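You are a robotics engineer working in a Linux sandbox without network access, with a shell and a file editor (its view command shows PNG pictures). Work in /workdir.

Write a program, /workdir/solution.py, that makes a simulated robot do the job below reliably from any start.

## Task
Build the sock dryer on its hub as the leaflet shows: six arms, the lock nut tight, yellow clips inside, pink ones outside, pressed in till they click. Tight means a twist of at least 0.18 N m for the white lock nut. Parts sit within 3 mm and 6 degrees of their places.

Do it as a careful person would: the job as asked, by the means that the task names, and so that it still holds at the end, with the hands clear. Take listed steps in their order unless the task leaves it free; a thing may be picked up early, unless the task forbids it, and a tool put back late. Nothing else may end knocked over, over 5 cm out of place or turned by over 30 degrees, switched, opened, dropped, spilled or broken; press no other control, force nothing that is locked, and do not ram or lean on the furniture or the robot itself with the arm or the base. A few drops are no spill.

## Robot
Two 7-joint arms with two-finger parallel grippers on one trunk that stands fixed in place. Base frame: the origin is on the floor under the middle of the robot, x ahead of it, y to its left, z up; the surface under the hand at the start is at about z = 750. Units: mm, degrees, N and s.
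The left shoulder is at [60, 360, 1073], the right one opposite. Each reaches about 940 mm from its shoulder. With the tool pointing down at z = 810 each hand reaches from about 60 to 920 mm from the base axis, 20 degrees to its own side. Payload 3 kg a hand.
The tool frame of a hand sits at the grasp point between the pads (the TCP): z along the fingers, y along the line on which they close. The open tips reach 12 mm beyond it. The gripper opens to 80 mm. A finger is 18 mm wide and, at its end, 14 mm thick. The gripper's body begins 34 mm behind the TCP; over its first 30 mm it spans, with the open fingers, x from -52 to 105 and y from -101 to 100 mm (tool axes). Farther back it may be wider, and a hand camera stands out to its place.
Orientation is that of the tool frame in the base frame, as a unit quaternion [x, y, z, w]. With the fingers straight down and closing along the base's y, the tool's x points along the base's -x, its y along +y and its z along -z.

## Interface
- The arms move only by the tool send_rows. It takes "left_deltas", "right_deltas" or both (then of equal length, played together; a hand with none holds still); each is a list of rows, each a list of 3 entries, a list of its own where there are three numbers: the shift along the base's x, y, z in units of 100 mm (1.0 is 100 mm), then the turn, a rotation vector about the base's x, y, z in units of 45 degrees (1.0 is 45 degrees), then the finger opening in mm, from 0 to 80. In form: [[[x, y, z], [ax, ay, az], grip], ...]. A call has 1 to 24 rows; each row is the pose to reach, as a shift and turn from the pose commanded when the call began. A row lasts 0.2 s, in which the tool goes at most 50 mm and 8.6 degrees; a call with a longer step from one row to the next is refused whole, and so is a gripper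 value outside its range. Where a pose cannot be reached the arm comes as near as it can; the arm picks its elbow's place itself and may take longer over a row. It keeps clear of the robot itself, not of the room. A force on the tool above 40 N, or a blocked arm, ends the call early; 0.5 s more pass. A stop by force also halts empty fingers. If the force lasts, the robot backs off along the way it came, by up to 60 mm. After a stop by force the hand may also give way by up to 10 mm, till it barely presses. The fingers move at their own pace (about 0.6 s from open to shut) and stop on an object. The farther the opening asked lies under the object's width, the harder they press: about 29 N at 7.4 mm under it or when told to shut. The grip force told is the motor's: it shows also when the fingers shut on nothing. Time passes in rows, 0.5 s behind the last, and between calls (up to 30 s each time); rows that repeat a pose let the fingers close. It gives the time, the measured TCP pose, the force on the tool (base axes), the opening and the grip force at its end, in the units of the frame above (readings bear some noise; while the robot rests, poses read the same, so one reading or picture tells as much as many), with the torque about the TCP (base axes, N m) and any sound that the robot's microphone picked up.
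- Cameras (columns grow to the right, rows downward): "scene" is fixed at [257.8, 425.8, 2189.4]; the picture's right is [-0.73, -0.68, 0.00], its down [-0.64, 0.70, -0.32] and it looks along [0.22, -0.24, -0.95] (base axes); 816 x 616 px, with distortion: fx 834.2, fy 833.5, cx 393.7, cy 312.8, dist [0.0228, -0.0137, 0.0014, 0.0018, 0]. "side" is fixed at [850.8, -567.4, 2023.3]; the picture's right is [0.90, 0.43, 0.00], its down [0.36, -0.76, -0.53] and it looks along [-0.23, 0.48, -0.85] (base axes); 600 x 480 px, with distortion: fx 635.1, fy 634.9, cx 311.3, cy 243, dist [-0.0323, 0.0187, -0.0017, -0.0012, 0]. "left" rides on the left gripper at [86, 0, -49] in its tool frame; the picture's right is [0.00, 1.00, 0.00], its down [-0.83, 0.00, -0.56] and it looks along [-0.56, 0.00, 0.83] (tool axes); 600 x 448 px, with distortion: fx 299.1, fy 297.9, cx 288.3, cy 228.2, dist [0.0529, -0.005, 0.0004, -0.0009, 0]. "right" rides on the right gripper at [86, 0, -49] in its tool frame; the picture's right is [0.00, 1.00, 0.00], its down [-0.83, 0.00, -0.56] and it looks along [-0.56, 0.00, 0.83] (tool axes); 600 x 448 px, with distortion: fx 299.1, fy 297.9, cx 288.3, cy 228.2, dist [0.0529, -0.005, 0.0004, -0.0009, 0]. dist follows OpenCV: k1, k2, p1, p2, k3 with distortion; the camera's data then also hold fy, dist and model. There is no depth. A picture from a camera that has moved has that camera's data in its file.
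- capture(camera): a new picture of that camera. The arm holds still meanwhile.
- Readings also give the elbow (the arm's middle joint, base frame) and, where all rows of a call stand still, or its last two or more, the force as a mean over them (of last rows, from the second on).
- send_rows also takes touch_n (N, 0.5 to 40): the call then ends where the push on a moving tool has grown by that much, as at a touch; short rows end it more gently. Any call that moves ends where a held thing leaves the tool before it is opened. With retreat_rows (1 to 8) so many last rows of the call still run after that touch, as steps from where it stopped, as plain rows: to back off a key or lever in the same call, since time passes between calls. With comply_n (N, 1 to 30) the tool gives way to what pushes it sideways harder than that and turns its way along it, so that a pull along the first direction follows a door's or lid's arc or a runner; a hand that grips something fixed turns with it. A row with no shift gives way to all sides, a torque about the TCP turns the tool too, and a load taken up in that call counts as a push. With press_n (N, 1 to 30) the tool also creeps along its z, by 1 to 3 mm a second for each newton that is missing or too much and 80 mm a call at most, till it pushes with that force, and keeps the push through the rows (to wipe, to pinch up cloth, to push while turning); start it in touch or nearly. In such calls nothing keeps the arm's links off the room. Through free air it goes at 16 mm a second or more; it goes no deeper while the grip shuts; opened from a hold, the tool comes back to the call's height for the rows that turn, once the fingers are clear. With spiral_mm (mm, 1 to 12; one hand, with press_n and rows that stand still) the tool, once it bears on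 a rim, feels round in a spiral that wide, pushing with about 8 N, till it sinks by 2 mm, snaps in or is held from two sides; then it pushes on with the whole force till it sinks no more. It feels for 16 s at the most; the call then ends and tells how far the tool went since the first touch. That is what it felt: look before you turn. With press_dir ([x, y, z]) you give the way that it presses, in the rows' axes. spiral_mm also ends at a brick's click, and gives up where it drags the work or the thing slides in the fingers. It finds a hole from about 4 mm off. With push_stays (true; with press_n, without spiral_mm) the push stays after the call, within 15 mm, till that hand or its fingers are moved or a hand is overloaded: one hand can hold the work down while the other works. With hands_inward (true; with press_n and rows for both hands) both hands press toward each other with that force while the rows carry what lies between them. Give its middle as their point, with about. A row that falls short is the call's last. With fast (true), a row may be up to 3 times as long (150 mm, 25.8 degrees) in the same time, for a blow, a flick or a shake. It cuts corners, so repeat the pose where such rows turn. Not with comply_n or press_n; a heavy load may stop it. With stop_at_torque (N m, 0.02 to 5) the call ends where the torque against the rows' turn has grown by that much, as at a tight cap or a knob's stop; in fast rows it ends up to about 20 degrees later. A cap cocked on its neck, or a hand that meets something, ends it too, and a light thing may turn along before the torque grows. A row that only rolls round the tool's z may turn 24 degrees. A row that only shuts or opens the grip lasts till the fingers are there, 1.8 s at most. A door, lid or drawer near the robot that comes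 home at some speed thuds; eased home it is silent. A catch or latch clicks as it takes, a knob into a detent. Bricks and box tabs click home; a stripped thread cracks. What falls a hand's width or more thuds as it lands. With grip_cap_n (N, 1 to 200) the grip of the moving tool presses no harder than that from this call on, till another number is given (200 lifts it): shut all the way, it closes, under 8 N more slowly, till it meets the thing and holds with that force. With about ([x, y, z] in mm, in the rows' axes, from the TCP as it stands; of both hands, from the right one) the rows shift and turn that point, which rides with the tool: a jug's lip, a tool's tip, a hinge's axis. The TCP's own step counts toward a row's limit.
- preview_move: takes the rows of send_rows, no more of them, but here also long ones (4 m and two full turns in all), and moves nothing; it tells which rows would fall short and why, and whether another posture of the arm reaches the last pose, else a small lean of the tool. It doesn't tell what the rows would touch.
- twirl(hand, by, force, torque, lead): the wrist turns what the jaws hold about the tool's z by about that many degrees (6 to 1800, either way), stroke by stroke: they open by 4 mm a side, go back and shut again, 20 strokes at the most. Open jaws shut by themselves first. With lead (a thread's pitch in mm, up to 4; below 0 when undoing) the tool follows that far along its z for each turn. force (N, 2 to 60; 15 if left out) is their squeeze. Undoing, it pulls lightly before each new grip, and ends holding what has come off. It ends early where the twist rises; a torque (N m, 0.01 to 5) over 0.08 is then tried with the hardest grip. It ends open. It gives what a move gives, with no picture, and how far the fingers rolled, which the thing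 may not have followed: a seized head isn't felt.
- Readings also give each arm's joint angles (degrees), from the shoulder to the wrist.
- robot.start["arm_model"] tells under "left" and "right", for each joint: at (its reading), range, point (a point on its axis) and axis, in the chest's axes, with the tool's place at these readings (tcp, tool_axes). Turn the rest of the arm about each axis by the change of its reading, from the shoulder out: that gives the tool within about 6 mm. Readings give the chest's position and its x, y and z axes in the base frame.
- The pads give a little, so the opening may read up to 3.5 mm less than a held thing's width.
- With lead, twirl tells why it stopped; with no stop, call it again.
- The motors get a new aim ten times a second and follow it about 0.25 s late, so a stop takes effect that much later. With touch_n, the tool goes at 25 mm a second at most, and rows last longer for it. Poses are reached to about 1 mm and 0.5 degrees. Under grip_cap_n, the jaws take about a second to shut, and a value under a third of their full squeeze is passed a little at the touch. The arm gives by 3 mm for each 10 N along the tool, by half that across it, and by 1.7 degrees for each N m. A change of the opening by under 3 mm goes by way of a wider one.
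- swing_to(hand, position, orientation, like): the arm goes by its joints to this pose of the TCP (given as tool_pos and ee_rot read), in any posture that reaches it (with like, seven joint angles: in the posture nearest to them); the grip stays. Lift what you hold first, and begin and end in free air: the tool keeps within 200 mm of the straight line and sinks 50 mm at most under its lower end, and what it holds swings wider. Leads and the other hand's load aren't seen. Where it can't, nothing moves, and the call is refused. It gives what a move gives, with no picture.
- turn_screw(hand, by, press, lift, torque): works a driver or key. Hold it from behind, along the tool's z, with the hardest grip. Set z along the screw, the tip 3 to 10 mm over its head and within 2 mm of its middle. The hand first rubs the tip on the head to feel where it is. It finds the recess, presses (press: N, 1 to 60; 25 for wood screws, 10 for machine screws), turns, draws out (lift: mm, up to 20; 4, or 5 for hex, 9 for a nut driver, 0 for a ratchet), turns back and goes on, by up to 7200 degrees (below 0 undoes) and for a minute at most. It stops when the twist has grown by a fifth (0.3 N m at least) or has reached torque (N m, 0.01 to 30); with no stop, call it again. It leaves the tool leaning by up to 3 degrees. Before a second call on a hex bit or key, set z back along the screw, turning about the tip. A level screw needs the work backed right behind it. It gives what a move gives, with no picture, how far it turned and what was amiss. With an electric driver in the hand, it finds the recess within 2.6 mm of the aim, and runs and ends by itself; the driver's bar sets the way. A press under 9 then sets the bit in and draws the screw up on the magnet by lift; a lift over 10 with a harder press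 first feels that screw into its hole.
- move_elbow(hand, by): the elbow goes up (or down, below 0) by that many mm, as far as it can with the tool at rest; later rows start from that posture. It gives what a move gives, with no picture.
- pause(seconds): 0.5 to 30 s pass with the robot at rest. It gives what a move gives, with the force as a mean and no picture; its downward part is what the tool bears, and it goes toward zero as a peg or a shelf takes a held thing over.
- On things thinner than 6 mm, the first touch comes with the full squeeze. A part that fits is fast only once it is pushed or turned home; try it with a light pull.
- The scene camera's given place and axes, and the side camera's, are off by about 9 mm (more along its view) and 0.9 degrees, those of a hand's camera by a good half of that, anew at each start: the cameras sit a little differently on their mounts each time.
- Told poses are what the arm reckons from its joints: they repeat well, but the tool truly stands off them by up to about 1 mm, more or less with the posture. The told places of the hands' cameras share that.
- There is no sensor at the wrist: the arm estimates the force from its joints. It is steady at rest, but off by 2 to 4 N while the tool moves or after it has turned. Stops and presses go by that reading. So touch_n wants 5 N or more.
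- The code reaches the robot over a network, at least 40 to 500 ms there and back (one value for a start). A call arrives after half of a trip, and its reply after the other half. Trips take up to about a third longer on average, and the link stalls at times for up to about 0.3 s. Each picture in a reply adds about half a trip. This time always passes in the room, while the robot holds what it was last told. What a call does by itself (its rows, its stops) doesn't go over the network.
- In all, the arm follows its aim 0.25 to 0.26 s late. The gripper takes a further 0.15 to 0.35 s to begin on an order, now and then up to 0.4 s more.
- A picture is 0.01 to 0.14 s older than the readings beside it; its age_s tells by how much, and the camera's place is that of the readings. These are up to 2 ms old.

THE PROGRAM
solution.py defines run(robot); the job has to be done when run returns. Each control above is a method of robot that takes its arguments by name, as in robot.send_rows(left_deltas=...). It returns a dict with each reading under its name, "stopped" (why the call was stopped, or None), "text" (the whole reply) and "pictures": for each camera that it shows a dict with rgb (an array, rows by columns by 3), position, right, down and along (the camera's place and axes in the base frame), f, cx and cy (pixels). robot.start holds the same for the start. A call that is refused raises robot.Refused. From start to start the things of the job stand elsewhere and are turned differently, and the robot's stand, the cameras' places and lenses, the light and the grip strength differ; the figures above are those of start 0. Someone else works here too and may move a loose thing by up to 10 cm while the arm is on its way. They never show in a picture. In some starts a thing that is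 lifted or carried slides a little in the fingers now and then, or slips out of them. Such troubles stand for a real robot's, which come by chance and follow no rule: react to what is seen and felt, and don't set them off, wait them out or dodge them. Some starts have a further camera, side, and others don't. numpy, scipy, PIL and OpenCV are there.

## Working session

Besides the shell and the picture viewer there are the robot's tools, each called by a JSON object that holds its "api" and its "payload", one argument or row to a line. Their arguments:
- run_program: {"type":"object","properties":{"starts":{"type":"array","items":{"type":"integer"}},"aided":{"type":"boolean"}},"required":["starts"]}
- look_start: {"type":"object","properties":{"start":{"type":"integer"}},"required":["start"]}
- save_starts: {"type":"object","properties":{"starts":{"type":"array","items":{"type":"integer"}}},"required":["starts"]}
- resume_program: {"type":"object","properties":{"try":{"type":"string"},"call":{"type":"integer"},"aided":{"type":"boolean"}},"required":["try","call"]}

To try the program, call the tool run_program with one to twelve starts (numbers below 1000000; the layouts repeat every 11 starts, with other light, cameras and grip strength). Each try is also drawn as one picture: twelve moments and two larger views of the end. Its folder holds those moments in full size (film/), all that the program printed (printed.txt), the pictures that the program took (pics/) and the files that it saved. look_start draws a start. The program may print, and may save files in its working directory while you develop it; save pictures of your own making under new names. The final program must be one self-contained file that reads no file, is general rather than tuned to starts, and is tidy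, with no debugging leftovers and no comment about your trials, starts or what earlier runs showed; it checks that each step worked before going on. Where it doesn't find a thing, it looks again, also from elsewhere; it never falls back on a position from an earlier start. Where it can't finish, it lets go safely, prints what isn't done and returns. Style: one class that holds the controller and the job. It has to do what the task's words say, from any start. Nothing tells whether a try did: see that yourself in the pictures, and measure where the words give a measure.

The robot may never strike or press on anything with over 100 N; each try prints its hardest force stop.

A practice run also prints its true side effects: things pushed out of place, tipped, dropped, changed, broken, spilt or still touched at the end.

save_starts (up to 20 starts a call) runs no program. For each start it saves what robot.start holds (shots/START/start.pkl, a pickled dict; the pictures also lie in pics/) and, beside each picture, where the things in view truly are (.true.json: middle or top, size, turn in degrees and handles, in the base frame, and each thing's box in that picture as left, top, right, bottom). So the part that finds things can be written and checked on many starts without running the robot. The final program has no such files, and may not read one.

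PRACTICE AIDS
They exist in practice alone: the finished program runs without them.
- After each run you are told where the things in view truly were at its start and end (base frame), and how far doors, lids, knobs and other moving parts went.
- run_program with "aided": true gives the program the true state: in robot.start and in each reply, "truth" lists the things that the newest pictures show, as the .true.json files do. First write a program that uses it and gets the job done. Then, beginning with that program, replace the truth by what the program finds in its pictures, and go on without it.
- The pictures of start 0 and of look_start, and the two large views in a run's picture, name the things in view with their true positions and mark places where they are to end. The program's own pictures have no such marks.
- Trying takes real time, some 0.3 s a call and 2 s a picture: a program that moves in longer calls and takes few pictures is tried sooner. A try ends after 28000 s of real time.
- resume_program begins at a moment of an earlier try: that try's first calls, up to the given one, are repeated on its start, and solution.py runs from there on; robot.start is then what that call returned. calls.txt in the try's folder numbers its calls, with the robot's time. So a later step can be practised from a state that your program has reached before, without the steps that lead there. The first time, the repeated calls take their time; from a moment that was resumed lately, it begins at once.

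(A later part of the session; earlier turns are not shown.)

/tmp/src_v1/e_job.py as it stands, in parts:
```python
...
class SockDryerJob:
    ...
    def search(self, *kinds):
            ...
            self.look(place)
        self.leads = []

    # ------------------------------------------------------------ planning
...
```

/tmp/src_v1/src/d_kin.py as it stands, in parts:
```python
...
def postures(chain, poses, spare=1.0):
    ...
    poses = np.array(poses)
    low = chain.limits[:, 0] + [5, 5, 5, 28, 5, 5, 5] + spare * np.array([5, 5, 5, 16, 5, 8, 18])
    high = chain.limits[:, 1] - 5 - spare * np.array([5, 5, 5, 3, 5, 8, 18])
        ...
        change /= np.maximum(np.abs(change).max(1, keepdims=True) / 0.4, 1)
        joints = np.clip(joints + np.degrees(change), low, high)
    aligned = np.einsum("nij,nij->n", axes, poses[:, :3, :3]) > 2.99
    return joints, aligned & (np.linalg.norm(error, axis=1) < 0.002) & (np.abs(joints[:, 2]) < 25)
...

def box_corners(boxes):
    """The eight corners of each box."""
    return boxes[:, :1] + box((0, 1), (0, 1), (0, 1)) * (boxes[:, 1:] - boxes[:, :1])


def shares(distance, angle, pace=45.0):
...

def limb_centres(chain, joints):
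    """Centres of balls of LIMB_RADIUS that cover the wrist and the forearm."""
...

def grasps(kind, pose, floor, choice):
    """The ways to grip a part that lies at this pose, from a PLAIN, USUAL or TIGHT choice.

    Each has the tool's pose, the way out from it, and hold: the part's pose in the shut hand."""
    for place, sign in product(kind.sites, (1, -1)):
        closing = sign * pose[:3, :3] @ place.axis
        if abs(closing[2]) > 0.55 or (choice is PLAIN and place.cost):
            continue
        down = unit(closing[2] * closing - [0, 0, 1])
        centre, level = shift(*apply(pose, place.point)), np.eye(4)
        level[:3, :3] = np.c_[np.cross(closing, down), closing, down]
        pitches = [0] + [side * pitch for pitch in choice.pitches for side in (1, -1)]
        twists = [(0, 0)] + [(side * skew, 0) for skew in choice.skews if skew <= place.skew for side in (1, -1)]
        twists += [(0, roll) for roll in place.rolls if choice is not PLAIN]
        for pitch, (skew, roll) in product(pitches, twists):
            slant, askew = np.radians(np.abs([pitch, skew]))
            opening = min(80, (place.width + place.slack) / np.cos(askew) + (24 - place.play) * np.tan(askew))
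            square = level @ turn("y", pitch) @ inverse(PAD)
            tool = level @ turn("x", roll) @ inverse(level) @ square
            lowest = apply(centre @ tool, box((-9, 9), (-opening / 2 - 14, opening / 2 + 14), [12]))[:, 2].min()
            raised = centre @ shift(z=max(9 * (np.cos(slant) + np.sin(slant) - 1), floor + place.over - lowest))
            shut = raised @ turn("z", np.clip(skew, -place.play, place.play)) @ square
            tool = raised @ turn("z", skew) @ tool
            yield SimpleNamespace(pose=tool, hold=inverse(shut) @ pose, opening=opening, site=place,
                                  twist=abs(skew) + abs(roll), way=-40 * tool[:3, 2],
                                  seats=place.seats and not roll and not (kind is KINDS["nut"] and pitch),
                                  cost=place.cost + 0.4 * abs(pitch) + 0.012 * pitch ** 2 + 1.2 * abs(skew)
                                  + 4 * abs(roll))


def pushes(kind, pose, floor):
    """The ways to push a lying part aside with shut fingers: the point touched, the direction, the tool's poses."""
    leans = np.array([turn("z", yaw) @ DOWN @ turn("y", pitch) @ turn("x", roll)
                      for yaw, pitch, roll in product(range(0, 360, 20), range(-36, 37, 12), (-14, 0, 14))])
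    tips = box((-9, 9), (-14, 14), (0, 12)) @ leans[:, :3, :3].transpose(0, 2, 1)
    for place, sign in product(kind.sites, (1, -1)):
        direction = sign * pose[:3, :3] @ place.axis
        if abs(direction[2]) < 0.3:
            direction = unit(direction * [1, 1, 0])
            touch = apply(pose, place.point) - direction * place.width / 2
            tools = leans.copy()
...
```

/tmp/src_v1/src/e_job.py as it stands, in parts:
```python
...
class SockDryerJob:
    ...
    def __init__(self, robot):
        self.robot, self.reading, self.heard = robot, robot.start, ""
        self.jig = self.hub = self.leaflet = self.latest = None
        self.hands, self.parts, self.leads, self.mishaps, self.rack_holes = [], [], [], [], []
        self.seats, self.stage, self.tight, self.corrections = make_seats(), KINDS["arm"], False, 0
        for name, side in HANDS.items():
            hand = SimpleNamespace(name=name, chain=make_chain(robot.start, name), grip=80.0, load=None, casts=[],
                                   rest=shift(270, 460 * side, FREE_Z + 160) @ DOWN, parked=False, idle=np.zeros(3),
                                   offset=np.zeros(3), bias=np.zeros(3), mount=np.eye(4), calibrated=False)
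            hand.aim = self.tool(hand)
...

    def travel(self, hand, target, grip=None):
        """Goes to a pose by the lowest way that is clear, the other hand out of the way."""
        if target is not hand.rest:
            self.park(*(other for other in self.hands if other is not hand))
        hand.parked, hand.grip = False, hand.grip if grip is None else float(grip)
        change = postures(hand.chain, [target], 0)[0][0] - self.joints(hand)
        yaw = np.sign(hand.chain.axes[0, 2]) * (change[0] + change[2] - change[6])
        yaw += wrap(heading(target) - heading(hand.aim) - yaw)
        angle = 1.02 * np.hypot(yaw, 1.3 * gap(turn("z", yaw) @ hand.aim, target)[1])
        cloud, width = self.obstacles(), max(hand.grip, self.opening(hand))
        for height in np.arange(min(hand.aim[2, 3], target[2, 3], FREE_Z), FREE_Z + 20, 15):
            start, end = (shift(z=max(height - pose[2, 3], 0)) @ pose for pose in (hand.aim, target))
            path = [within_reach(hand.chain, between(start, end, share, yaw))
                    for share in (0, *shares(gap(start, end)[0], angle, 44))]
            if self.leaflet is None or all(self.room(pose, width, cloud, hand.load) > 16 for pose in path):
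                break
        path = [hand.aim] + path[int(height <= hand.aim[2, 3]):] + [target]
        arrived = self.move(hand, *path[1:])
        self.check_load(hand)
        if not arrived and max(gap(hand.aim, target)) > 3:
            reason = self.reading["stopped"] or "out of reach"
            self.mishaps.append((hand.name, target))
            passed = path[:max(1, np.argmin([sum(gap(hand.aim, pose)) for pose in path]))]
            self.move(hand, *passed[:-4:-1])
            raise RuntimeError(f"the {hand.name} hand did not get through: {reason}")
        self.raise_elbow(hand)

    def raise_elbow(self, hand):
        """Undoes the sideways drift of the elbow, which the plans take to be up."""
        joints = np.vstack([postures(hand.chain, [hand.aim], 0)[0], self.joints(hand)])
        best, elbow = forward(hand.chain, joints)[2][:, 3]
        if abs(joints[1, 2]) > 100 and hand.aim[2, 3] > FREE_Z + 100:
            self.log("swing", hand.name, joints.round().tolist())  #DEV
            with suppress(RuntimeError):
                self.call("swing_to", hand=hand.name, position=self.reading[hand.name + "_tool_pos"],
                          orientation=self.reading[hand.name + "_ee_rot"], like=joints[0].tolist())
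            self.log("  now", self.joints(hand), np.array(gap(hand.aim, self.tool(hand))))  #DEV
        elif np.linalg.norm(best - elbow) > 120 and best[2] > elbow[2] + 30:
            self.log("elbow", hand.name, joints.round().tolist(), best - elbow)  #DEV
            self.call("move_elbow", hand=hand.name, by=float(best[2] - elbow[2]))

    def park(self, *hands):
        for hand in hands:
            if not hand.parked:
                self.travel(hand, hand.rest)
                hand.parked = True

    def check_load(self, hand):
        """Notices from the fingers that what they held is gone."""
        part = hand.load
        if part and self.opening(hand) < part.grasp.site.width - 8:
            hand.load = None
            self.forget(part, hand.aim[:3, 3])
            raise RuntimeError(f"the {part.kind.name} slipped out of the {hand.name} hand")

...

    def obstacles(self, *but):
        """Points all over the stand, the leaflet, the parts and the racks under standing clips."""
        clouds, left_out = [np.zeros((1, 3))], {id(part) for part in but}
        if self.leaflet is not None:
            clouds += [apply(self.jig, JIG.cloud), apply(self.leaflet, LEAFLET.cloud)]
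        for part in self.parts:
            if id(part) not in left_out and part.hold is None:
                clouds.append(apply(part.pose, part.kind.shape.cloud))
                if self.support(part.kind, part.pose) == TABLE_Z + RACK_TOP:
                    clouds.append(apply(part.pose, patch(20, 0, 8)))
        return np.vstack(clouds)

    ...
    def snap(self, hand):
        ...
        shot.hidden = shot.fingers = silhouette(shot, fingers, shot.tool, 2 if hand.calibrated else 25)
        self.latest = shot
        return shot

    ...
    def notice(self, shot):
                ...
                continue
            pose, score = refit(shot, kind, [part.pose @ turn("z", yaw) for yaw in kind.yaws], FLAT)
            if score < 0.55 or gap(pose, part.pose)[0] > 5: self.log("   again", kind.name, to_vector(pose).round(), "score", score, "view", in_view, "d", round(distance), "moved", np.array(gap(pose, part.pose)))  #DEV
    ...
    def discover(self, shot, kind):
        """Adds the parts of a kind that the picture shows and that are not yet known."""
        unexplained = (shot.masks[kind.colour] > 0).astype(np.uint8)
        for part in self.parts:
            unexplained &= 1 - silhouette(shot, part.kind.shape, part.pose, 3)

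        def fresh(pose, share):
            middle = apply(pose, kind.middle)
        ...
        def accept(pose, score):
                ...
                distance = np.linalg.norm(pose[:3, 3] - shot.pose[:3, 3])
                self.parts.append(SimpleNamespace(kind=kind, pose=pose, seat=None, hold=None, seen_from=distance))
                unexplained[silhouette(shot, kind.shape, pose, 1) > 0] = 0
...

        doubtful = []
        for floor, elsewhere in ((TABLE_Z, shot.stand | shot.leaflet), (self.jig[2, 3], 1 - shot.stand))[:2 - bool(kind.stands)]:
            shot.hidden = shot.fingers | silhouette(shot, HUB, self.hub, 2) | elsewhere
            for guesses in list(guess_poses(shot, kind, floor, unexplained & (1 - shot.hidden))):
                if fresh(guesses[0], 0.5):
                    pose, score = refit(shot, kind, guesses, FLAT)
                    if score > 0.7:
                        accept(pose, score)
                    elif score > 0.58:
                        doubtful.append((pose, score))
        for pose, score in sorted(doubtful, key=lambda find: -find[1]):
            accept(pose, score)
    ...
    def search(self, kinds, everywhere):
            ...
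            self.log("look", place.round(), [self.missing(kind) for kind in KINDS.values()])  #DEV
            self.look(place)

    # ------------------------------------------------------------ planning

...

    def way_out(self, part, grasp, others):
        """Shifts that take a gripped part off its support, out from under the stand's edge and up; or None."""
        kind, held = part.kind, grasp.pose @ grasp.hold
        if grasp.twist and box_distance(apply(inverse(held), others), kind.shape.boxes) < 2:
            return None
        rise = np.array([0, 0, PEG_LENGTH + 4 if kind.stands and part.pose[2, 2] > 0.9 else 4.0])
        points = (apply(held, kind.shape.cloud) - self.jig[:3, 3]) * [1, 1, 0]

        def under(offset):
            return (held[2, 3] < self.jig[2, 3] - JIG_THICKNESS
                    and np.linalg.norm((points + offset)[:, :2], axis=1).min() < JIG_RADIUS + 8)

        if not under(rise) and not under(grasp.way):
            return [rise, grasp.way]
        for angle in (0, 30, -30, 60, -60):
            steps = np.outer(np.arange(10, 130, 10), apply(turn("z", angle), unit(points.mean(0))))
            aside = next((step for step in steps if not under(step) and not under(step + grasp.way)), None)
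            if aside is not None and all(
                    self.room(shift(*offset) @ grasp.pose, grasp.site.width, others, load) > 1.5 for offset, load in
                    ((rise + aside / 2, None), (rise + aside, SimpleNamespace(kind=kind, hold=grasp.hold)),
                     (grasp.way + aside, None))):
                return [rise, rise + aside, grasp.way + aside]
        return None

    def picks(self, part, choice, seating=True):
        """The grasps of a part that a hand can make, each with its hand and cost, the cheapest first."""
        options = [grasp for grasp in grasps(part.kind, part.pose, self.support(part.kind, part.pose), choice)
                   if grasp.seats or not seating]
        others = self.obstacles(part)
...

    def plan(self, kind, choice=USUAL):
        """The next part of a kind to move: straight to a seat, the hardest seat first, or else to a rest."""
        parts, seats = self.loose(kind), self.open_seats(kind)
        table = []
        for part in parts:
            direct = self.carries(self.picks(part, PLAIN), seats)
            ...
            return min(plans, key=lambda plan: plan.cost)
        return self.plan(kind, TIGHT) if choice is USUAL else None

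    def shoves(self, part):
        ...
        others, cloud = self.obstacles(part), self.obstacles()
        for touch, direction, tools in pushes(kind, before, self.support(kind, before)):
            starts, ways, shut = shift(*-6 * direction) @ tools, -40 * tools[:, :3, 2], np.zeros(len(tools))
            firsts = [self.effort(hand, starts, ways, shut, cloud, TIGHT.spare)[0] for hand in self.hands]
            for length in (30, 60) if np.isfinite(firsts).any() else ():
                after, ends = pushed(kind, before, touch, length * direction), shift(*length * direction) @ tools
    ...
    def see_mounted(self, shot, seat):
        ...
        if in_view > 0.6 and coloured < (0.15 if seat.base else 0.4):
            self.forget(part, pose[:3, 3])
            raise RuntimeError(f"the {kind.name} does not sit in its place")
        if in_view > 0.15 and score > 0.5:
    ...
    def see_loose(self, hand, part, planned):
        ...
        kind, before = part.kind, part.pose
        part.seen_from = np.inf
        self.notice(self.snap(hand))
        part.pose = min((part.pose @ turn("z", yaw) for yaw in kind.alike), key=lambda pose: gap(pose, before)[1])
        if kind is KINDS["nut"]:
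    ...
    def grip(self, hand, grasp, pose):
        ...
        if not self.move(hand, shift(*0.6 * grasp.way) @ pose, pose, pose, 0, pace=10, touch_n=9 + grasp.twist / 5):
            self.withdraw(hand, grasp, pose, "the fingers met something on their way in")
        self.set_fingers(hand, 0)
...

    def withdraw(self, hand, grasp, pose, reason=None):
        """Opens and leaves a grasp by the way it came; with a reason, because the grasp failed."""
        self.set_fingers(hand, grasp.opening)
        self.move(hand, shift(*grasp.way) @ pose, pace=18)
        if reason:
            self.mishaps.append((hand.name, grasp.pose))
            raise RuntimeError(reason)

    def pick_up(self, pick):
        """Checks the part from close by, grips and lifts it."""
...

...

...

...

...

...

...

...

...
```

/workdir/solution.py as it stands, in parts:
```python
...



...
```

```bash
cd /workdir; cat > /tmp/e.py <<'E'
exec(open('/workdir/dev/ed.py').read())
# ---- models
put('b','site','''
def site(point, yaw, width, cost=0, tilt=0, slack=16, skew=0, play=0, rolls=(), over=2.5, seats=True):
    """A place to grip a part, the fingers closing along yaw and tilt from slack more than its width.

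    The hand may come in askew by up to skew, or rolled; shutting it then turns the part, all but the play.
    The fingertips stay over what the part lies on. seats tells whether it can be mounted from this grip."""
    return SimpleNamespace(point=point, axis=(turn("z", yaw) @ turn("y", tilt))[:3, 0], width=width, cost=cost,
                           slack=slack, skew=skew, play=play, rolls=rolls, over=over, seats=seats)
''')
sub('b','''             site((52, 0, 11.7), 90, 21, cost=35, skew=20, play=15, seats=False)]
''','''             site((52, 0, 11.7), 90, 21, cost=35, skew=20, play=15, seats=False),
             site((-0.8, 0, 8), 0, 126.5, seats=False)]
ARM_SITES += [site((along, 0, ARM_TOP / 2), 0, ARM_TOP, cost=20, tilt=90, skew=skew, seats=False)
              for along, skew in ((-24, 45), (0, 45), (26, 30), (52, 0))]
''')
sub('b','''NUT_SITES = [site((0, 0, 15), yaw, 36, slack=16, rolls=(-12, -7, 7, 12), over=3.5) for yaw in range(0, 180, 15)]
''','''CLIP_SITES += [site((0, 0, 14), 90, 12, cost=20, skew=20, seats=False), site((0, 0, 8), 0, 22.8, cost=20, seats=False),
               site((0, 0, 30), 90, 12, cost=30, skew=45, seats=False),
               site((0, 0, 35), 0, 13.5, cost=30, skew=38, seats=False),
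               site((0, 0, 22.5), 0, 63, cost=50, tilt=90, skew=10, play=10, slack=12, seats=False)]
NUT_SITES = [site((0, 0, 15), yaw, 36, rolls=(-12, -7, 7, 12), over=3.5) for yaw in range(0, 180, 15)]
NUT_SITES += [site((0, 0, 1.6), yaw, 58, cost=40, seats=False) for yaw in range(0, 180, 15)]
''')
sub('b','''sites=CLIP_SITES, alike=(0, 180), hover=17.0)''','''sites=CLIP_SITES, alike=(0, 180), hover=17.0,
                   lies=[np.eye(4), turn("x", 90), turn("y", 99), turn("x", 180)])''')
sub('b','''sites=ARM_SITES, alike=(0,), hover=20.0),''','''sites=ARM_SITES, alike=(0,), hover=20.0,
                           lies=[turn("x", roll) for roll in (0, 90, 180, 270)]),''')
sub('b','''                           sites=NUT_SITES),''','''                           sites=NUT_SITES, lies=[turn("x", roll) for roll in (0, 123, 180)]),''')
sub('b','''TIGHT = SimpleNamespace(pitches=(6, 12, 18, 24, 30, 37, 44),''','''TIGHT = SimpleNamespace(pitches=(6, 12, 18, 24, 30, 37, 44, 54, 64),''')
sub('b','''PAD = shift(z=3)
''','''PAD, APPROACH = shift(z=3), shift(z=-40)
MEETING = shift(470, 0, TABLE_Z + JIG_HEIGHT + 210)
''')
# ---- vision
put('c','refit','''
def refit(shots, kind, guesses, spread, frame=None, coarse=(8, 5, 3)):
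    """The best fit of a part from several first guesses: its pose, and a score from 0 to 1."""
    best = guesses[0], 0.0
    for guess in guesses:
        about = shift(*apply(guess, kind.middle)) if frame is None else frame
        pose, agreement = fit(shots, kind.shape, guess, about, spread, kind.colour, coarse, (2, 2))
        in_view, coloured, _ = np.transpose([coverage(shot, kind.shape, pose, kind.colour) for shot in shots])
        score = agreement * np.average(coloured, weights=in_view + 1e-6)
        if score > best[1]:
            best = pose, score
    return best


def guess_lies(shots, evidence, kind, point):
    """For each way that a part can lie, the poses near a point that best suit each picture's evidence."""
    places = point + box(*[np.arange(-45, 46, 7.5)] * 2, np.arange(-8, 41, 8))
    points = (kind.shape.cloud - kind.middle)[::len(kind.shape.cloud) // 30]
    for lie, slope in product(kind.lies, (0, 30)):
        turns = [turn("z", yaw) @ turn(axis, side * slope) @ lie
                 for yaw, axis, side in product(range(0, 360, 15), "xy"[:1 + bool(slope)], (1, -1)[:1 + bool(slope)])]
        scores = np.array([sum(sample(image, project(shot, places[:, None] + apply(each, points))).mean(1)
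                               for shot, image in zip(shots, evidence)) for each in turns])
        which, where = np.unravel_index(scores.argmax(), scores.shape)
        yield shift(*places[where]) @ turns[which] @ shift(*np.negative(kind.middle))
''')
sub('c','''float(best)



def stand''','''float(best)


def stand''')
# ---- kinematics
sub('d','''    low = chain.limits[:, 0] + [5, 5, 5, 28, 5, 5, 5] + spare * np.array([5, 5, 5, 16, 5, 8, 18])''',
'''    low = chain.limits[:, 0] + [5, 5, 5, 28, 5, 36, 5] + spare * np.array([5, 5, 5, 16, 5, 12, 18])''')
sub('d','''        joints = np.clip(joints + np.degrees(change), low, high)
''','''        joints = joints + np.degrees(change)
        free = middle + wrap(joints[:, 6] - middle)
        joints = np.clip(joints, low, high)
        if step < 12:
            joints[:, 6] = free
''')
put('d','between','''
def between(a, b, share):
    """A pose part of the way from a to b."""
    return a @ from_vector(share * to_vector(inverse(a) @ b))
''')
sub('d''','''.min())



def box_corners''','''.min())


def box_corners''')
put('d','box_corners','''
def box_points(boxes, count=2):
    """A lattice of points in each box; the least of them are its corners."""
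    return boxes[:, :1] + box(*[np.linspace(0, 1, count)] * 3) * (boxes[:, 1:] - boxes[:, :1])
''')
sub('d','''def limb_centres(''','''def route(chain, start, end, joints, goal):
    """Rows along a straight line, the tool turning as it would if the joints went evenly to their goal."""
    def poses(steps):
        frames = np.tile(np.eye(4), (len(steps), 1, 1))
        frames[:, :3, :3] = forward(chain, joints + np.outer(steps, goal - joints))[0]
        frames = frames @ [between(frames[0].T @ start, frames[-1].T @ end, step) for step in steps]
        frames[:, :3, 3] = start[:3, 3] + np.outer(steps, (end - start)[:3, 3])
        return frames

    rough = poses(np.linspace(0, 1, 7))
    angle = 6.2 * max(gap(a, b)[1] for a, b in zip(rough, rough[1:]))
    return [within_reach(chain, pose) for pose in poses([0, *shares(gap(start, end)[0], angle, 44)])]


def limb_centres(''')
put('d','grasps','''
def grasps(kind, pose, floor, choice):
    """The ways to grip a part that lies at this pose, from a PLAIN, USUAL or TIGHT choice.

    Each has the tool's pose, the way out from it, and hold: the part's pose in the shut hand."""
    for place, sign in product(kind.sites, (1, -1)):
        closing, centre = sign * pose[:3, :3] @ place.axis, shift(*apply(pose, place.point))
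        slope = 90 - angle_between(closing, (0, 0, 1))
        if abs(slope) > 46 or place.width > 70 or centre[2, 3] < floor + place.over or choice is PLAIN and place.cost:
            continue
        down, level = unit(closing[2] * closing - [0, 0, 1]), np.eye(4)
        level[:3, :3] = np.c_[np.cross(closing, down), closing, down]
        pitches = [0] + [side * pitch for pitch in choice.pitches for side in (1, -1)]
        twists = [(0, 0)] + [(side * skew, 0) for skew in choice.skews if skew <= place.skew for side in (1, -1)]
        if choice is not PLAIN:
            twists += [(0, roll) for roll in (place.rolls if abs(slope) < 10 or place.play else [slope])]
        for pitch, (skew, roll) in product(pitches, twists):
            slant, askew = np.radians(np.abs([pitch, skew]))
            opening = min(80, (place.width + place.slack) / np.cos(askew) + (24 - place.play) * np.tan(askew))
            square = level @ turn("y", pitch) @ inverse(PAD)
            tool = level @ turn("x", roll) @ inverse(level) @ square
            lowest = apply(centre @ tool, box((-9, 9), (-opening / 2 - 14, opening / 2 + 14), [12]))[:, 2].min()
            raised = centre @ shift(z=max(9 * (np.cos(slant) + np.sin(slant) - 1), floor + place.over - lowest))
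            shut = raised @ turn("z", np.clip(skew, -place.play, place.play)) @ square
            tool = raised @ turn("z", skew) @ tool
            if (raised - centre)[2, 3] < 11.5:
                yield SimpleNamespace(pose=tool, hold=inverse(shut) @ pose, opening=opening, site=place,
                                      twist=abs(skew) + abs(roll), way=(tool @ APPROACH - tool)[:3, 3],
                                      seats=place.seats and not roll and not (kind is KINDS["nut"] and pitch),
                                      cost=place.cost + 0.4 * abs(pitch) + 0.012 * pitch ** 2 + 1.2 * abs(skew)
                                      + 4 * abs(roll) + abs(slope - roll) * (abs(slope) > 10))


def takeovers(kind, hold, width):
    """The grasps, in a part's frame, by which a second hand can take it out of this hold and then mount it."""
    first = hand_boxes(width + 14)
    for grasp in grasps(kind, np.eye(4), 0, USUAL):
        if grasp.seats and not grasp.twist and not grasp.site.play and (hold @ grasp.pose)[2, 2] < 0.35:
            second, room = hand_boxes(grasp.opening), 30.0
            for pose in (hold @ grasp.pose @ shift(z=-back) for back in (0, 30, 60, 100)):
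                if room > 6:
                    room = min(room, box_distance(apply(pose, np.vstack(box_points(second, 6))), first),
                               box_distance(apply(inverse(pose), np.vstack(box_points(first, 6))), second))
            if room > 6:
                grasp.cost += 3 * max(20 - room, 0)
                yield grasp
''')
# ---- job
s=open('src/e_job.py').read().replace('box_corners','box_points').replace('refit(shot,','refit([shot],'); open('src/e_job.py','w').write(s)
sub('e','''        self.jig = self.hub = self.leaflet = self.latest = None
        self.hands, self.parts, self.leads, self.mishaps, self.rack_holes = [], [], [], [], []
        self.seats, self.stage, self.tight, self.corrections = make_seats(), KINDS["arm"], False, 0
''','''        self.jig = self.hub = self.leaflet = None
        self.hands, self.parts, self.leads, self.mishaps = [], [], [], []
        self.rack_holes, self.bare_spots = [], []
        self.seats, self.stage, self.corrections = make_seats(), KINDS["arm"], 0
        self.surveyed = self.tight = False
''')
sub('e','''        self.latest = shot
''','')
put('e','travel','''
    def travel(self, hand, target, grip=None):
        """Goes to a pose by the lowest way that is clear, the other hand out of the way unless it holds a part."""
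        if target is not hand.rest:
            self.park(*(other for other in self.hands if other is not hand and not other.load))
        nearby = np.all(np.array(gap(hand.aim, target)) < (60, 30))
        if self.tangled(hand) and not nearby:
            self.untangle(hand)
        hand.parked, hand.grip = False, hand.grip if grip is None else float(grip)
        goal = self.joints(hand) if nearby else postures(hand.chain, [target], 0)[0][0]
        cloud, width = self.obstacles(), max(hand.grip, self.opening(hand))
        for height in np.arange(min(hand.aim[2, 3], target[2, 3], FREE_Z), FREE_Z + 20, 15):
            start, end = (shift(z=max(height - pose[2, 3], 0)) @ pose for pose in (hand.aim, target))
            path = route(hand.chain, start, end, self.joints(hand), goal)
            if self.leaflet is None or all(self.room(pose, width, cloud, hand.load) > 16 for pose in path):
                break
        path = [hand.aim] + path[int(height <= hand.aim[2, 3]):] + [target]
        arrived = self.move(hand, *path[1:])
        self.check_load(hand)
        if not arrived and max(gap(hand.aim, target)) > 3:
            reason = self.reading["stopped"] or "out of reach"
            self.mishaps.append((hand.name, target))
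            passed = path[:max(1, np.argmin([sum(gap(hand.aim, pose)) for pose in path]))]
            self.move(hand, *passed[:-4:-1])
            hand.stuck = reason == "out of reach"
            raise RuntimeError(f"the {hand.name} hand did not get through: {reason}")
        self.raise_elbow(hand)

    def tangled(self, hand):
        """Whether the arm has got stuck, or its elbow or wrist has flipped out of the posture that plans take."""
        joints = self.joints(hand)
        return hand.stuck or abs(joints[2]) > 100 or abs(joints[4]) > 150 or joints[5] < 0

    def untangle(self, hand):
        """Goes straight up, and from there by the joints to the rest pose."""
        self.log("untangle", hand.name, self.joints(hand))  #DEV
        self.move(hand, within_reach(hand.chain, shift(z=max(FREE_Z + 60 - hand.aim[2, 3], 0)) @ hand.aim))
        hand.stuck = False
        if hand.aim[2, 3] > FREE_Z - 40:
            with suppress(RuntimeError):
                self.call("swing_to", hand=hand.name, position=(hand.rest[:3, 3] - hand.offset).tolist(),
                          orientation=Rotation.from_matrix(hand.rest[:3, :3]).as_quat().tolist(),
                          like=postures(hand.chain, [hand.rest], 0)[0][0].tolist())
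            self.take_stock(hand)
        self.log("  now", self.joints(hand), hand.aim[:3, 3])  #DEV
''')
put('e','raise_elbow','''
    def raise_elbow(self, hand):
        """Undoes the sideways drift of the elbow, which the plans take to be up."""
        joints = np.vstack([postures(hand.chain, [hand.aim], 0)[0], self.joints(hand)])
        best, elbow = forward(hand.chain, joints)[2][:, 3]
        if np.linalg.norm(best - elbow) > 120 and best[2] > elbow[2] + 30 and not self.tangled(hand):
            self.log("elbow", hand.name, joints.round().tolist(), best - elbow)  #DEV
            self.call("move_elbow", hand=hand.name, by=float(best[2] - elbow[2]))
''')
put('e','park','''
    def park(self, *hands):
        for hand in hands:
            if not hand.parked:
                self.travel(hand, hand.rest)
                if self.tangled(hand):
                    self.untangle(hand)
                hand.parked = True
''')
sub('e','''mount=np.eye(4), calibrated=False)''','''mount=np.eye(4), calibrated=False, stuck=False)''')
sub('e','''            self.forget(part, hand.aim[:3, 3])
            raise RuntimeError(f"the {part.kind.name} slipped''','''            self.forget(part, (part.pose + hand.aim)[:3, 3] / 2, hand.aim[:3, 3])
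            raise RuntimeError(f"the {part.kind.name} slipped''')
put('e','obstacles','''
    def obstacles(self, *but):
        """Points all over the stand, the leaflet, the parts and the tops of the racks."""
        clouds, left_out = [np.zeros((1, 3))], {id(part) for part in but}
        if self.leaflet is not None:
            clouds += [apply(self.jig, JIG.cloud), apply(self.leaflet, LEAFLET.cloud)]
        parts = [part for part in self.parts if id(part) not in left_out and part.hold is None]
        clouds += [apply(part.pose, part.kind.shape.cloud) for part in parts]
        holes = self.rack_holes + [part.pose for part in parts if racked(part)]
        return np.vstack(clouds + [apply(pose, patch(20, 0, 8)) for pose in holes])
''')
put('e','forget','''
    def add(self, kind, pose, seen_from, astray=False):
        """Lists a part. One that turns up after the survey is doubted till it has been examined."""
        self.parts.append(SimpleNamespace(kind=kind, pose=pose, seat=None, hold=None, seen_from=seen_from,
                                          astray=astray, doubted=self.surveyed and not astray))

    def forget(self, part, *places):
        """Takes a part off the list and notes where to look for it."""
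        self.parts = [other for other in self.parts if other is not part]
        if part.seat:
            part.seat.part = None
        self.leads += [np.r_[place[:2], self.floor(place)] for place in (*places, apply(part.pose, part.kind.middle))]
''')
put('e','notice','''
    def notice(self, shot, target=None):
        """Brings the list of loose parts in line with a picture; the target has to pass a stricter check."""
        eye = shot.pose[:3, 3]
        for part in sorted(self.loose(), key=lambda part: np.linalg.norm(part.pose[:3, 3] - eye)):
            kind, middle = part.kind, apply(part.pose, part.kind.middle)
            distance = np.linalg.norm(middle - eye)
            if distance > SIGHT or angle_between(middle - eye, shot.pose[:3, 2]) > 50:
                continue
            self.cover(shot, kind.shape, part.pose, part)
            in_view, coloured, _ = coverage(shot, kind.shape, part.pose, kind.colour)
            nearer = part is target or distance < 1.15 * part.seen_from
            if in_view < 0.6 or (coloured > 0.75 and not nearer):
                continue
            guesses = [part.pose] if part.astray else [part.pose @ turn("z", yaw) for yaw in kind.yaws]
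            pose, score = refit([shot], kind, guesses, FLAT)
            if score < 0.55 or gap(pose, part.pose)[0] > 5: self.log("   again", kind.name, to_vector(pose).round(), "score", score, "view", in_view, "col", coloured, "d", round(distance), "moved", np.array(gap(pose, part.pose)))  #DEV
            strict = part is target and not (part.astray and coloured > 0.85)
            if score > 0.5:
                part.pose, part.seen_from = pose, distance
            elif strict or coloured < 0.4 or (nearer and score < 0.35 and not part.astray):
                self.forget(part)
        for kind in KINDS.values():
            if self.missing(kind):
                self.discover(shot, kind)

    def unexplained(self, shot, kind, but=None):
        """The pixels in a kind's colour that no known part accounts for."""
        mask = (shot.masks[kind.colour] > 0).astype(np.uint8)
        for part in self.parts:
            if part is not but:
                mask &= 1 - silhouette(shot, part.kind.shape, part.pose, 3 if part.kind is kind else 0)
        return mask
''')
sub('e','''        unexplained = (shot.masks[kind.colour] > 0).astype(np.uint8)
        for part in self.parts:
            unexplained &= 1 - silhouette(shot, part.kind.shape, part.pose, 3)

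        def fresh''','''        unexplained = self.unexplained(shot, kind)

        def fresh''')
sub('e','''self.parts.append(SimpleNamespace(kind=kind, pose=pose, seat=None, hold=None, seen_from=distance))''','''self.add(kind, pose, distance)''')
sub('e','''        doubtful = []
        for floor, elsewhere in ((TABLE_Z, shot.stand | shot.leaflet), (self.jig[2, 3], 1 - shot.stand))[:2 - bool(kind.stands)]:
            shot.hidden = shot.fingers | silhouette(shot, HUB, self.hub, 2) | elsewhere
            for guesses in list(guess_poses(shot, kind, floor, unexplained & (1 - shot.hidden))):
                if fresh(guesses[0], 0.5):
                    pose, score = refit([shot], kind, guesses, FLAT)
                    if score > 0.7:
                        accept(pose, score)
                    elif score > 0.58:
                        doubtful.append((pose, score))
''','''        doubtful = []
        shot.hidden = shot.fingers | shot.stand | shot.leaflet
        for guesses in list(guess_poses(shot, kind, unexplained & (1 - shot.hidden))):
            if fresh(guesses[0], 0.5):
                pose, score = refit([shot], kind, guesses, FLAT)
                if score > 0.7:
                    accept(pose, score)
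                elif score > 0.58:
                    doubtful.append((pose, score))
''')
sub('e','''"""Adds the parts of a kind that the picture shows and that are not yet known."""''','''"""Adds the parts of a kind that the picture shows upright on the bench or in a rack."""''')
put('c','guess_poses','''
def guess_poses(shot, kind, unexplained):
    """For each place where the unexplained colour suggests an upright part, the poses to try."""
    _, labels, stats, _ = cv2.connectedComponentsWithStats(unexplained)
    foot = TABLE_Z + kind.stands
    for label in 1 + np.flatnonzero((stats[1:, 4] > 60) & (stats[1:, 4] < 60000)):
        pixels = np.argwhere(labels == label)[::5, ::-1]
        points = ground(shot, pixels, foot + kind.middle[2])
        distance = np.median(np.linalg.norm(points - shot.pose[:3, 3], axis=1))
        if distance > SIGHT or stats[label, 4] * (distance / shot.focal[0]) ** 2 < 0.4 * np.prod(kind.size):
            continue
        levels = foot + kind.middle[2] * np.array([0.3, 0.8, 1.3, 1.8])
        low, high = np.percentile(points, [1, 99], axis=0)
        if max(high - low) < 400:
            for _, place in vote([shot], kind.colour, levels, low, high, kind.size, most=2 * kind.count):
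                yield [shift(*place[:2, 3], foot) @ turn("z", bearing(place[:, 0]) + yaw) for yaw in kind.yaws]
''')
put('e','unexplained','''
    def unexplained(self, shot, kind, but=None):
        """The pixels in a kind's colour that no known thing accounts for."""
        known = shot.fingers | (shot.leaflet > shot.stand)
        if kind.colour == "white":
            known |= silhouette(shot, HUB, self.hub, 3)
        for part in self.parts:
            if part.kind is kind and part is not but:
                known |= silhouette(shot, kind.shape, part.pose, 3)
        return (shot.masks[kind.colour] > known).astype(np.uint8)
''')
put('e','look','''
    def sightings(self, shot, kind):
        """Places on the bench or the stand where an unexplained patch has the colour and size of a part."""
        mask = cv2.morphologyEx(self.unexplained(shot, kind), cv2.MORPH_OPEN, np.ones((4, 4), np.uint8))
        _, labels, stats, centres = cv2.connectedComponentsWithStats(mask)
        for label in 1 + np.argsort(-stats[1:, 4]):
            floor = TABLE_Z + JIG_HEIGHT * (shot.stand[labels == label].mean() > 0.5)
            point = ground(shot, [centres[label]], floor + 12)[0]
            distance = np.linalg.norm(point - shot.pose[:3, 3])
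            if distance < SIGHT and 130 < stats[label, 4] * (distance / shot.focal[0]) ** 2 < 7000:
                near, far = (cv2.dilate(np.uint8(labels == label), np.ones((size, size), np.uint8)) for size in (9, 21))
                if cv2.mean(shot.masks["mat"] + shot.masks["wood"], far - near)[0] > 0.35:
                    yield point

    def examine(self, kind, point, known=None):
        """Views a spot from three sides. Returns the pose of the part there, however it lies, or None."""
        shots, evidence = [], []
        while len(shots) < 3 and (shot := self.look(point, (190, 260), shots)):
            self.cover(shot, kind.shape, shift(*point) @ kind.lies[1] @ shift(*np.negative(kind.middle)), known)
            ruled_out = (shot.masks[kind.colour] + shot.hidden == 0).astype(np.float32)
            evidence.append(cv2.GaussianBlur(self.unexplained(shot, kind, known) - ruled_out, (0, 0), 4))
            shots.append(shot)
        best = 0.5, None
        for guess in guess_lies(shots, evidence, kind, point) if len(shots) > 1 else ():
            for shot in shots:
                self.cover(shot, kind.shape, guess, known)
            pose, score = refit(shots, kind, [guess], LOOSE, coarse=(20, 12, 8, 4))
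            if score > best[0]:
                best = score, pose
        self.log("EXAMINED", kind.name, point.round(), None if best[1] is None else to_vector(best[1]), "score", best[0])  #DEV
        return best[1]

    def look(self, point, distances=(340,), earlier=()):
        """A picture of a point from a side not yet tried, with nothing large in the way; or None."""
        out = point[:2] - self.jig[:2, 3]
        by_stand = point - np.r_[unit(out) * max(np.linalg.norm(out) - JIG_RADIUS - 8, 0), -8]

        def drawback(hand, pose):
            eye = (pose @ hand.camera)[:3, 3]
            screens = [blocked(shape, apply(inverse(frame), eye), apply(inverse(frame), [end]), reach)[0]
                       for shape, frame, end, reach in ((STAND, self.jig, point if earlier else by_stand, 1.0),
                                                        (LEAFLET, self.leaflet, point, 0.8))]
            alike = [max(55 - angle_between(eye - point, shot.pose[:3, 3] - point), 0) for shot in earlier]
            return 300 * sum(screens) + 2 * sum(alike) + 0.3 * np.linalg.norm(eye - point)

        views = [(cost + drawback(hand, pose), hand, pose) for hand, distance in product(self.hands, distances)
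                 if hand.calibrated for cost, _, pose in self.views(hand, point, distance)]
        if not views:
            return None
        _, hand, pose = min(views, key=lambda view: view[0])
        self.mishaps.append((hand.name, pose))
        self.travel(hand, pose, 80)
        return self.snap(hand)
''')
sub('b','''FLAT, SNUG = (8, 8, 0.01, 0.01, 0.01, 25), (0.8, 0.8, 0.01, 0.01, 0.01, 3)''','''LOOSE, FLAT, SNUG = (12, 12, 12, 25, 25, 25), (8, 8, 0.01, 0.01, 0.01, 25), (0.8, 0.8, 0.01, 0.01, 0.01, 3)''')
put('e','search','''
    def search(self):
        """Looks about till every part is known: where one was lost, then all round the stand."""
        places = self.leads + self.around(270, (-155, -110, -65, -20, 20, 65, 110, 155)) + [self.jig[:3, 3]]
        places += self.around(470, (125, 95, 65, -65, -95, -125)) * self.surveyed
        visited, examined = [], []
        for place in places:
            if not any(self.missing(kind) for kind in KINDS.values()):
                break
            if any(np.linalg.norm(place - other) < 80 for other in visited) or not (shot := self.look(place)):
                continue
            visited.append(place)
            self.log("look", place.round(), [self.missing(kind) for kind in KINDS.values()])  #DEV
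            self.notice(shot)
            for kind in KINDS.values():
                for point in self.sightings(shot, kind) if self.surveyed else ():
                    if self.missing(kind) and all(np.linalg.norm(point - other) > 35 for other in examined):
                        examined.append(point)
                        if (pose := self.examine(kind, point)) is not None:
                            self.add(kind, pose, 0, astray=True)
        self.leads, self.surveyed = [], True
''')
put('e','support','')
s=open('src/d_kin.py').read()
s=s.replace('''def grasps(''','''def racked(part):
    """Whether a clip stands in a hole of its rack."""
    return bool(part.kind.stands) and part.pose[2, 2] > 0.98 and abs(part.pose[2, 3] - TABLE_Z - RACK_TOP) < 3


def support(part):
    """The height of what a part rests on."""
    return TABLE_Z + RACK_TOP if racked(part) else max(apply(part.pose, part.kind.shape.points)[:, 2].min(), TABLE_Z)


def grasps(''');open('src/d_kin.py','w').write(s)
sub('e','''self.support(part.kind, part.pose), choice)
                   if grasp.seats''','''support(part), choice)
                   if grasp.seats''')
put('e','way_out','''
    def way_out(self, part, grasp, others):
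        """Shifts that take a gripped part off its support, out from under the stand's edge and up; or None."""
        kind, held = part.kind, grasp.pose @ grasp.hold
        others = others[others[:, 2] > support(part) + 2]
        if grasp.twist and box_distance(apply(inverse(held), others), kind.shape.boxes) < (-3 if part.astray else 2):
            return None
        rise = np.array([0, 0, 4.0 + PEG_LENGTH * (support(part) > TABLE_Z + 5)])
        points = (apply(held, kind.shape.cloud) - self.jig[:3, 3]) * [1, 1, 0]

        def under(offset):
            return (held[2, 3] < self.jig[2, 3] - JIG_THICKNESS
                    and np.linalg.norm((points + offset)[:, :2], axis=1).min() < JIG_RADIUS + 6)

        if not under(rise) and not under(grasp.way):
            return [rise, grasp.way]
        load = SimpleNamespace(kind=kind, hold=grasp.hold)
        for angle in (0, 25, -25, 50, -50, 75, -75):
            steps = np.outer(np.arange(5, 160, 5), apply(turn("z", angle), unit(points.mean(0))))
            aside = next((step for step in steps if not under(step) and not under(step + grasp.way)), None)
            if aside is not None and all(
                    self.room(shift(*offset) @ grasp.pose, grasp.site.width, others, carried) > 0.5 for offset, carried
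                    in ((rise + aside / 2, None), (rise + aside, load), (grasp.way + aside, None))):
                return [rise, rise + aside, grasp.way + aside]
        return None
''')
sub('e','''    def plan(self, kind, choice=USUAL):
        """The next part of a kind to move: straight to a seat, the hardest seat first, or else to a rest."""
        parts, seats = self.loose(kind), self.open_seats(kind)
        table = []
''','''    def plan(self, kind, parts, choice=USUAL):
        """Which of these parts to move next: straight to a seat, the hardest seat first, or else to a rest."""
        seats, table = self.open_seats(kind), []
''')
sub('e','''        return self.plan(kind, TIGHT) if choice is USUAL else None
''','''        return None

    def meetings(self, giver):
        """The picks by which the other hand can take over a load, each with the part's pose at the meeting."""
        part, taker, cloud = giver.load, self.hands[giver is self.hands[0]], self.obstacles()
        leans = np.array([MEETING @ turn("z", yaw) @ turn("x", roll) @ turn("y", pitch)
                          for yaw, roll, pitch in product((-25, 0, 25), (-20, 0, 20), range(0, 360, 20))])
        options = takeovers(part.kind, part.hold, part.grasp.site.width)
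        for grasp in sorted(options, key=lambda grasp: grasp.cost)[:10]:
            tools = inverse(part.hold), grasp.pose
            facing, across = np.eye(4), HANDS[giver.name] * unit((tools[1] - tools[0])[:3, 2])
            facing[:3, :3] = np.linalg.svd([across])[2][[1, 1, 2]]
            facing[:2, :3] = np.cross(across, facing[2, :3]), across
            poses, costs = leans @ facing @ shift(*-grasp.pose[:3, 3]), grasp.cost + 2 * DETOUR
            for hand, tool in zip((giver, taker), poses @ np.array(tools)[:, None]):
                effort, joints = self.effort(hand, tool, np.zeros((len(tool), 3)), [50] * len(tool), cloud)
                costs = costs + effort + 40 * (1 + tool[:, 2, 2]) ** 2
            best = np.argmin(costs)
            if np.isfinite(costs[best]):
                yield SimpleNamespace(hand=taker, part=part, grasp=grasp, wrist=joints[best, 6], cost=costs[best],
                                      meeting=poses[best])
''')
sub('e','''pushes(kind, before, self.support(kind, before)):''','''pushes(kind, before, support(part)):''')
sub('e','''for length in (30, 60) if''','''for length in (30, 60, 100) if''')
sub('e','''            self.forget(part, pose[:3, 3])
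            raise RuntimeError(f"the {kind.name} does not sit''','''            self.forget(part)
            raise RuntimeError(f"the {kind.name} does not sit''')
sub('e','''        part.seen_from = np.inf
        self.notice(self.snap(hand))
''','''        self.notice(self.snap(hand), part)
''')
put('e','grip','''
    def grip(self, hand, grasp, pose, touch=9):
        """Comes in by touch to the pose of a grasp and shuts the fingers."""
        if not self.move(hand, pose @ shift(z=-24), pose, pose, 0, pace=10, touch_n=touch + grasp.twist / 5):
            self.withdraw(hand, grasp, pose, "the fingers met something on their way in")
        self.set_fingers(hand, 0)
        self.log("  grip", self.opening(hand), self.reading[hand.name + "_finger_force"], self.force(hand), to_vector(inverse(pose) @ self.tool(hand)))  #DEV

    def check_grip(self, hand, grasp, pose):
        """Gives up a grasp unless the fingers have stopped at the part's width."""
        if not -4.5 < self.opening(hand) - grasp.site.width < 3:
            self.withdraw(hand, grasp, pose, "a part was not gripped as planned")
''')
put('e','withdraw','''
    def withdraw(self, hand, grasp, pose, reason=None):
        """Opens and leaves a grasp by the way it came; with a reason, because the grasp failed."""
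        self.set_fingers(hand, grasp.opening)
        self.move(hand, pose @ APPROACH, pace=18)
        if reason:
            self.mishaps.append((hand.name, pose))
            raise RuntimeError(reason)
''')
put('e','pick_up','''
    def pick_up(self, pick):
        """Checks the part from close by, grips and lifts it."""
        hand, part, grasp = pick.hand, pick.part, pick.grasp
        self.log("PICK", part.kind.name, hand.name, to_vector(part.pose).round(), "site", grasp.site.point, grasp.site.axis.round(1), "lean", round(angle_between(grasp.pose[:3, 2], (0, 0, -1))), "twist", round(grasp.twist), "cost", round(pick.cost))  #DEV
        self.travel(hand, grasp.pose @ APPROACH, grasp.opening)
        pose = self.see_loose(hand, part, grasp.pose)
        self.grip(hand, grasp, pose)
        out = [shift(*offset) @ pose for offset in pick.out]
        if grasp.twist and len(out) > 2:
            self.mishaps.append((hand.name, pose))
            self.move(hand, *out[:-1], pace=10)
            pose, out = out[-2], out[-1:]
        self.check_grip(hand, grasp, pose)
        if racked(part):
            self.rack_holes.append(part.pose)
        elif support(part) < TABLE_Z + 3 and not part.astray:
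            self.bare_spots.append(apply(part.pose, part.kind.middle))
        hand.load, part.hold, part.grasp = part, grasp.hold, grasp
        self.move(hand, *out, pace=15)
        self.check_load(hand)

    def hand_over(self, giver, pick):
        """Passes the load to the other hand, which grips it from another side."""
        taker, part, grasp = pick.hand, pick.part, pick.grasp
        self.log("HAND OVER", part.kind.name, "to", taker.name, "site", grasp.site.point, grasp.site.axis.round(1), "lean", round(angle_between(grasp.pose[:3, 2], (0, 0, -1))), "cost", round(grasp.cost), round(pick.cost), (pick.meeting @ inverse(part.hold))[:3, 2], (pick.meeting @ grasp.pose)[:3, 2])  #DEV
        self.park(taker)
        self.travel(giver, pick.meeting @ inverse(part.hold))
        self.see_load(giver, self.snap(giver))
        pose = part.pose @ grasp.pose
        if np.any(np.array(gap(pose, pick.meeting @ grasp.pose)) > (7, 8)):
            raise RuntimeError(f"the {part.kind.name} sits in the fingers otherwise than planned")
        self.travel(taker, pose @ shift(z=-110), grasp.opening)
        self.move(taker, pose @ APPROACH, pace=25)
        self.snap(taker)  #DEV
        self.grip(taker, grasp, pose, touch=14)
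        self.check_grip(taker, grasp, pose)
        self.set_fingers(giver, part.grasp.site.width + 14)
        giver.load, taker.load, part.hold, part.grasp = None, part, grasp.hold, grasp
        self.move(giver, giver.aim @ shift(z=-90), pace=20)
        self.check_load(taker)
''')
sub('e','''            self.let_go(hand)
            return
        part.seat''','''            self.let_go(hand)
            part.astray = True
            return
        part.seat''')
sub('e','''        hand, part, goal = plan.pick.hand, plan.pick.part, plan.goal
''','''        hand, part, goal = plan.pick.hand, plan.pick.part, plan.goal
        self.log("  to", "seat" if goal.final else "REST", goal.pose[:2, 3].round(), "cost", round(plan.cost))  #DEV
''')
sub('e','''            self.travel(hand, shift(*grasp.way) @ grasp.pose, grasp.opening)
            if self.see_nut''','''            self.travel(hand, grasp.pose @ APPROACH, grasp.opening)
            if self.see_nut''')
sub('e','''self.forget(seat.part, self.hub[:3, 3])''','''self.forget(seat.part)''')
sub('e','''self.travel(pick.hand, shift(*pick.grasp.way) @ pose,''','''self.travel(pick.hand, pose @ APPROACH,''')
put('e','shove','''
    def bring(self, kind, parts):
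        """Takes one of these parts to a seat or a rest, or else just picks it up. False if none can be gripped."""
        for choice in (USUAL, TIGHT):
            if plan := self.plan(kind, parts, choice):
                self.pick_up(plan.pick)
                self.deliver(plan)
                return True
            picks = sorted((pick for part in parts for pick in self.picks(part, choice, seating=False)),
                           key=lambda pick: pick.cost)
            if picks:
                passable = (pick for pick in picks[:80] if any(takeovers(kind, pick.grasp.hold, pick.grasp.site.width)))
                self.pick_up(next(passable, picks[0]))
                return True
        return False

    def shove(self, parts):
        """Pushes one of these parts, which cannot be gripped where they lie. False if there is no way to."""
        options = [(*option, part) for part in parts if not racked(part)
                   for option in self.shoves(part) if np.isfinite(option[0])]
        if not options:
            return False
        _, hand, start, end, after, part = min(options, key=lambda option: option[0])
        self.log("SHOVE", part.kind.name, hand.name, to_vector(part.pose).round(), "->", to_vector(after).round(), to_vector(start @ DOWN).round(), round(_), len(options))  #DEV
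        self.travel(hand, start @ APPROACH, 0)
        self.set_fingers(hand, 0)
        moved = self.see_loose(hand, part, start) @ inverse(start)
        if self.move(hand, moved @ start, moved @ end, pace=5, touch_n=10):
            part.pose = after
        self.mishaps.append((hand.name, start))
        back = shift(*4 * unit((start - end)[:3, 3])) @ hand.aim
        self.move(hand, back, back @ APPROACH, pace=15)
        self.forget(part)
        return True
''')
put('e','lay_down','''
    def lay_down(self, hand):
        """Sets the load down on an open spot of the bench where a part lay before, to be found anew there."""
        part, cloud, poses = hand.load, self.obstacles(), []
        for spot, yaw in product(self.bare_spots or self.around(320, (90, -90)), range(0, 360, 30)):
            pose = turn("z", yaw) @ part.grasp.pose
            lowest = min(apply(pose @ part.hold, part.kind.shape.cloud)[:, 2].min(),
                         apply(pose, box_points(hand_boxes(50)))[..., 2].min())
            poses.append(shift(*(spot - apply(pose @ part.hold, part.kind.middle))[:2], TABLE_Z + 30 - lowest) @ pose)
        costs = self.effort(hand, poses, np.tile([0, 0, -24.0], (len(poses), 1)), [70] * len(poses), cloud, 0.3)[0]
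        costs -= np.minimum(cKDTree(cloud[:, :2]).query(np.array(poses)[:, :2, 3])[0], 140)
        costs -= [3 * self.room(pose, 80, cloud + [0, 0, 30], part) for pose in poses]
        pose = poses[np.argmin(costs)]
        self.log("LAY DOWN", part.kind.name, pose[:3, 3].round(), costs.min())  #DEV
        self.travel(hand, pose)
        hand.idle = self.force(hand)
        self.move(hand, shift(z=-29) @ pose, pace=4, touch_n=8)
        part.pose = hand.aim @ part.hold
        self.let_go(hand)
        self.forget(part)
''')
put('e','carry_on','''
    def carry_on(self, hand):
        """Plans for a part that a hand holds: to a seat or a rest, by way of the other hand if need be."""
        part = hand.load
        grasp = SimpleNamespace(hold=part.hold, site=part.grasp.site, cost=0.0)
        picks = [SimpleNamespace(hand=hand, part=part, grasp=grasp, wrist=self.joints(hand)[6], cost=0.0)]
        seats = self.open_seats(part.kind)
        plans = self.carries(picks, seats, TIGHT.spare) if self.mountable(part) else []
        if not plans or plans[0].cost > DETOUR:
            rests = list(self.rests(part.kind, seats))
            plans += self.carries(picks, rests, TIGHT.spare) + self.carries(list(self.meetings(hand)), seats + rests)
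        if not plans:
            self.lay_down(hand)
            return
        plan = min(plans, key=lambda plan: plan.cost)
        if plan.pick.hand is not hand:
            self.hand_over(hand, plan.pick)
        self.deliver(plan)
''')
sub('e','''                self.look(place)
                shots.append(self.latest)
''','''                if shot := self.look(place):
                    self.notice(shot)
                    shots.append(shot)
''')
sub('e','''        self.search(KINDS.values(), everywhere=True)
''','''        self.search()
        self.surveyed = True
        self.search()
''')
sub('e','''        self.leads, self.surveyed = [], True
''','''        self.leads = []
''')
put('e','mount','''
    def mount(self, kind):
        """Moves one part of a kind, first any that has gone astray."""
        if self.leads or not self.loose(kind):
            self.search()
        loose = self.loose(kind)
        for part in loose:
            if part.doubted and (pose := self.examine(kind, apply(part.pose, kind.middle), part)) is not None:
                part.pose, part.seen_from, part.astray = pose, 0, True
            part.doubted = False
        astray = [part for part in loose if part.astray]
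        for parts in [astray] * (0 < len(astray) < len(loose)) + [loose] * bool(loose):
            if self.bring(kind, parts) or self.shove(parts):
                return
        raise RuntimeError(f"no further {kind.name} " + ("can be reached" if loose else "was found"))
''')
sub('e','''        elif laden:
            self.carry_on(laden) if laden.load.kind is due else self.lay_down(laden)
''','''        elif laden and laden.load.kind is due:
            self.carry_on(laden)
        elif laden:
            self.lay_down(laden)
''')
E
python3 /tmp/e.py && python3 dev/build.py && python3 -m pyflakes solution.py 2>&1 | head
```

```text
1986 lines
python3.13: No module named pyflakes
```

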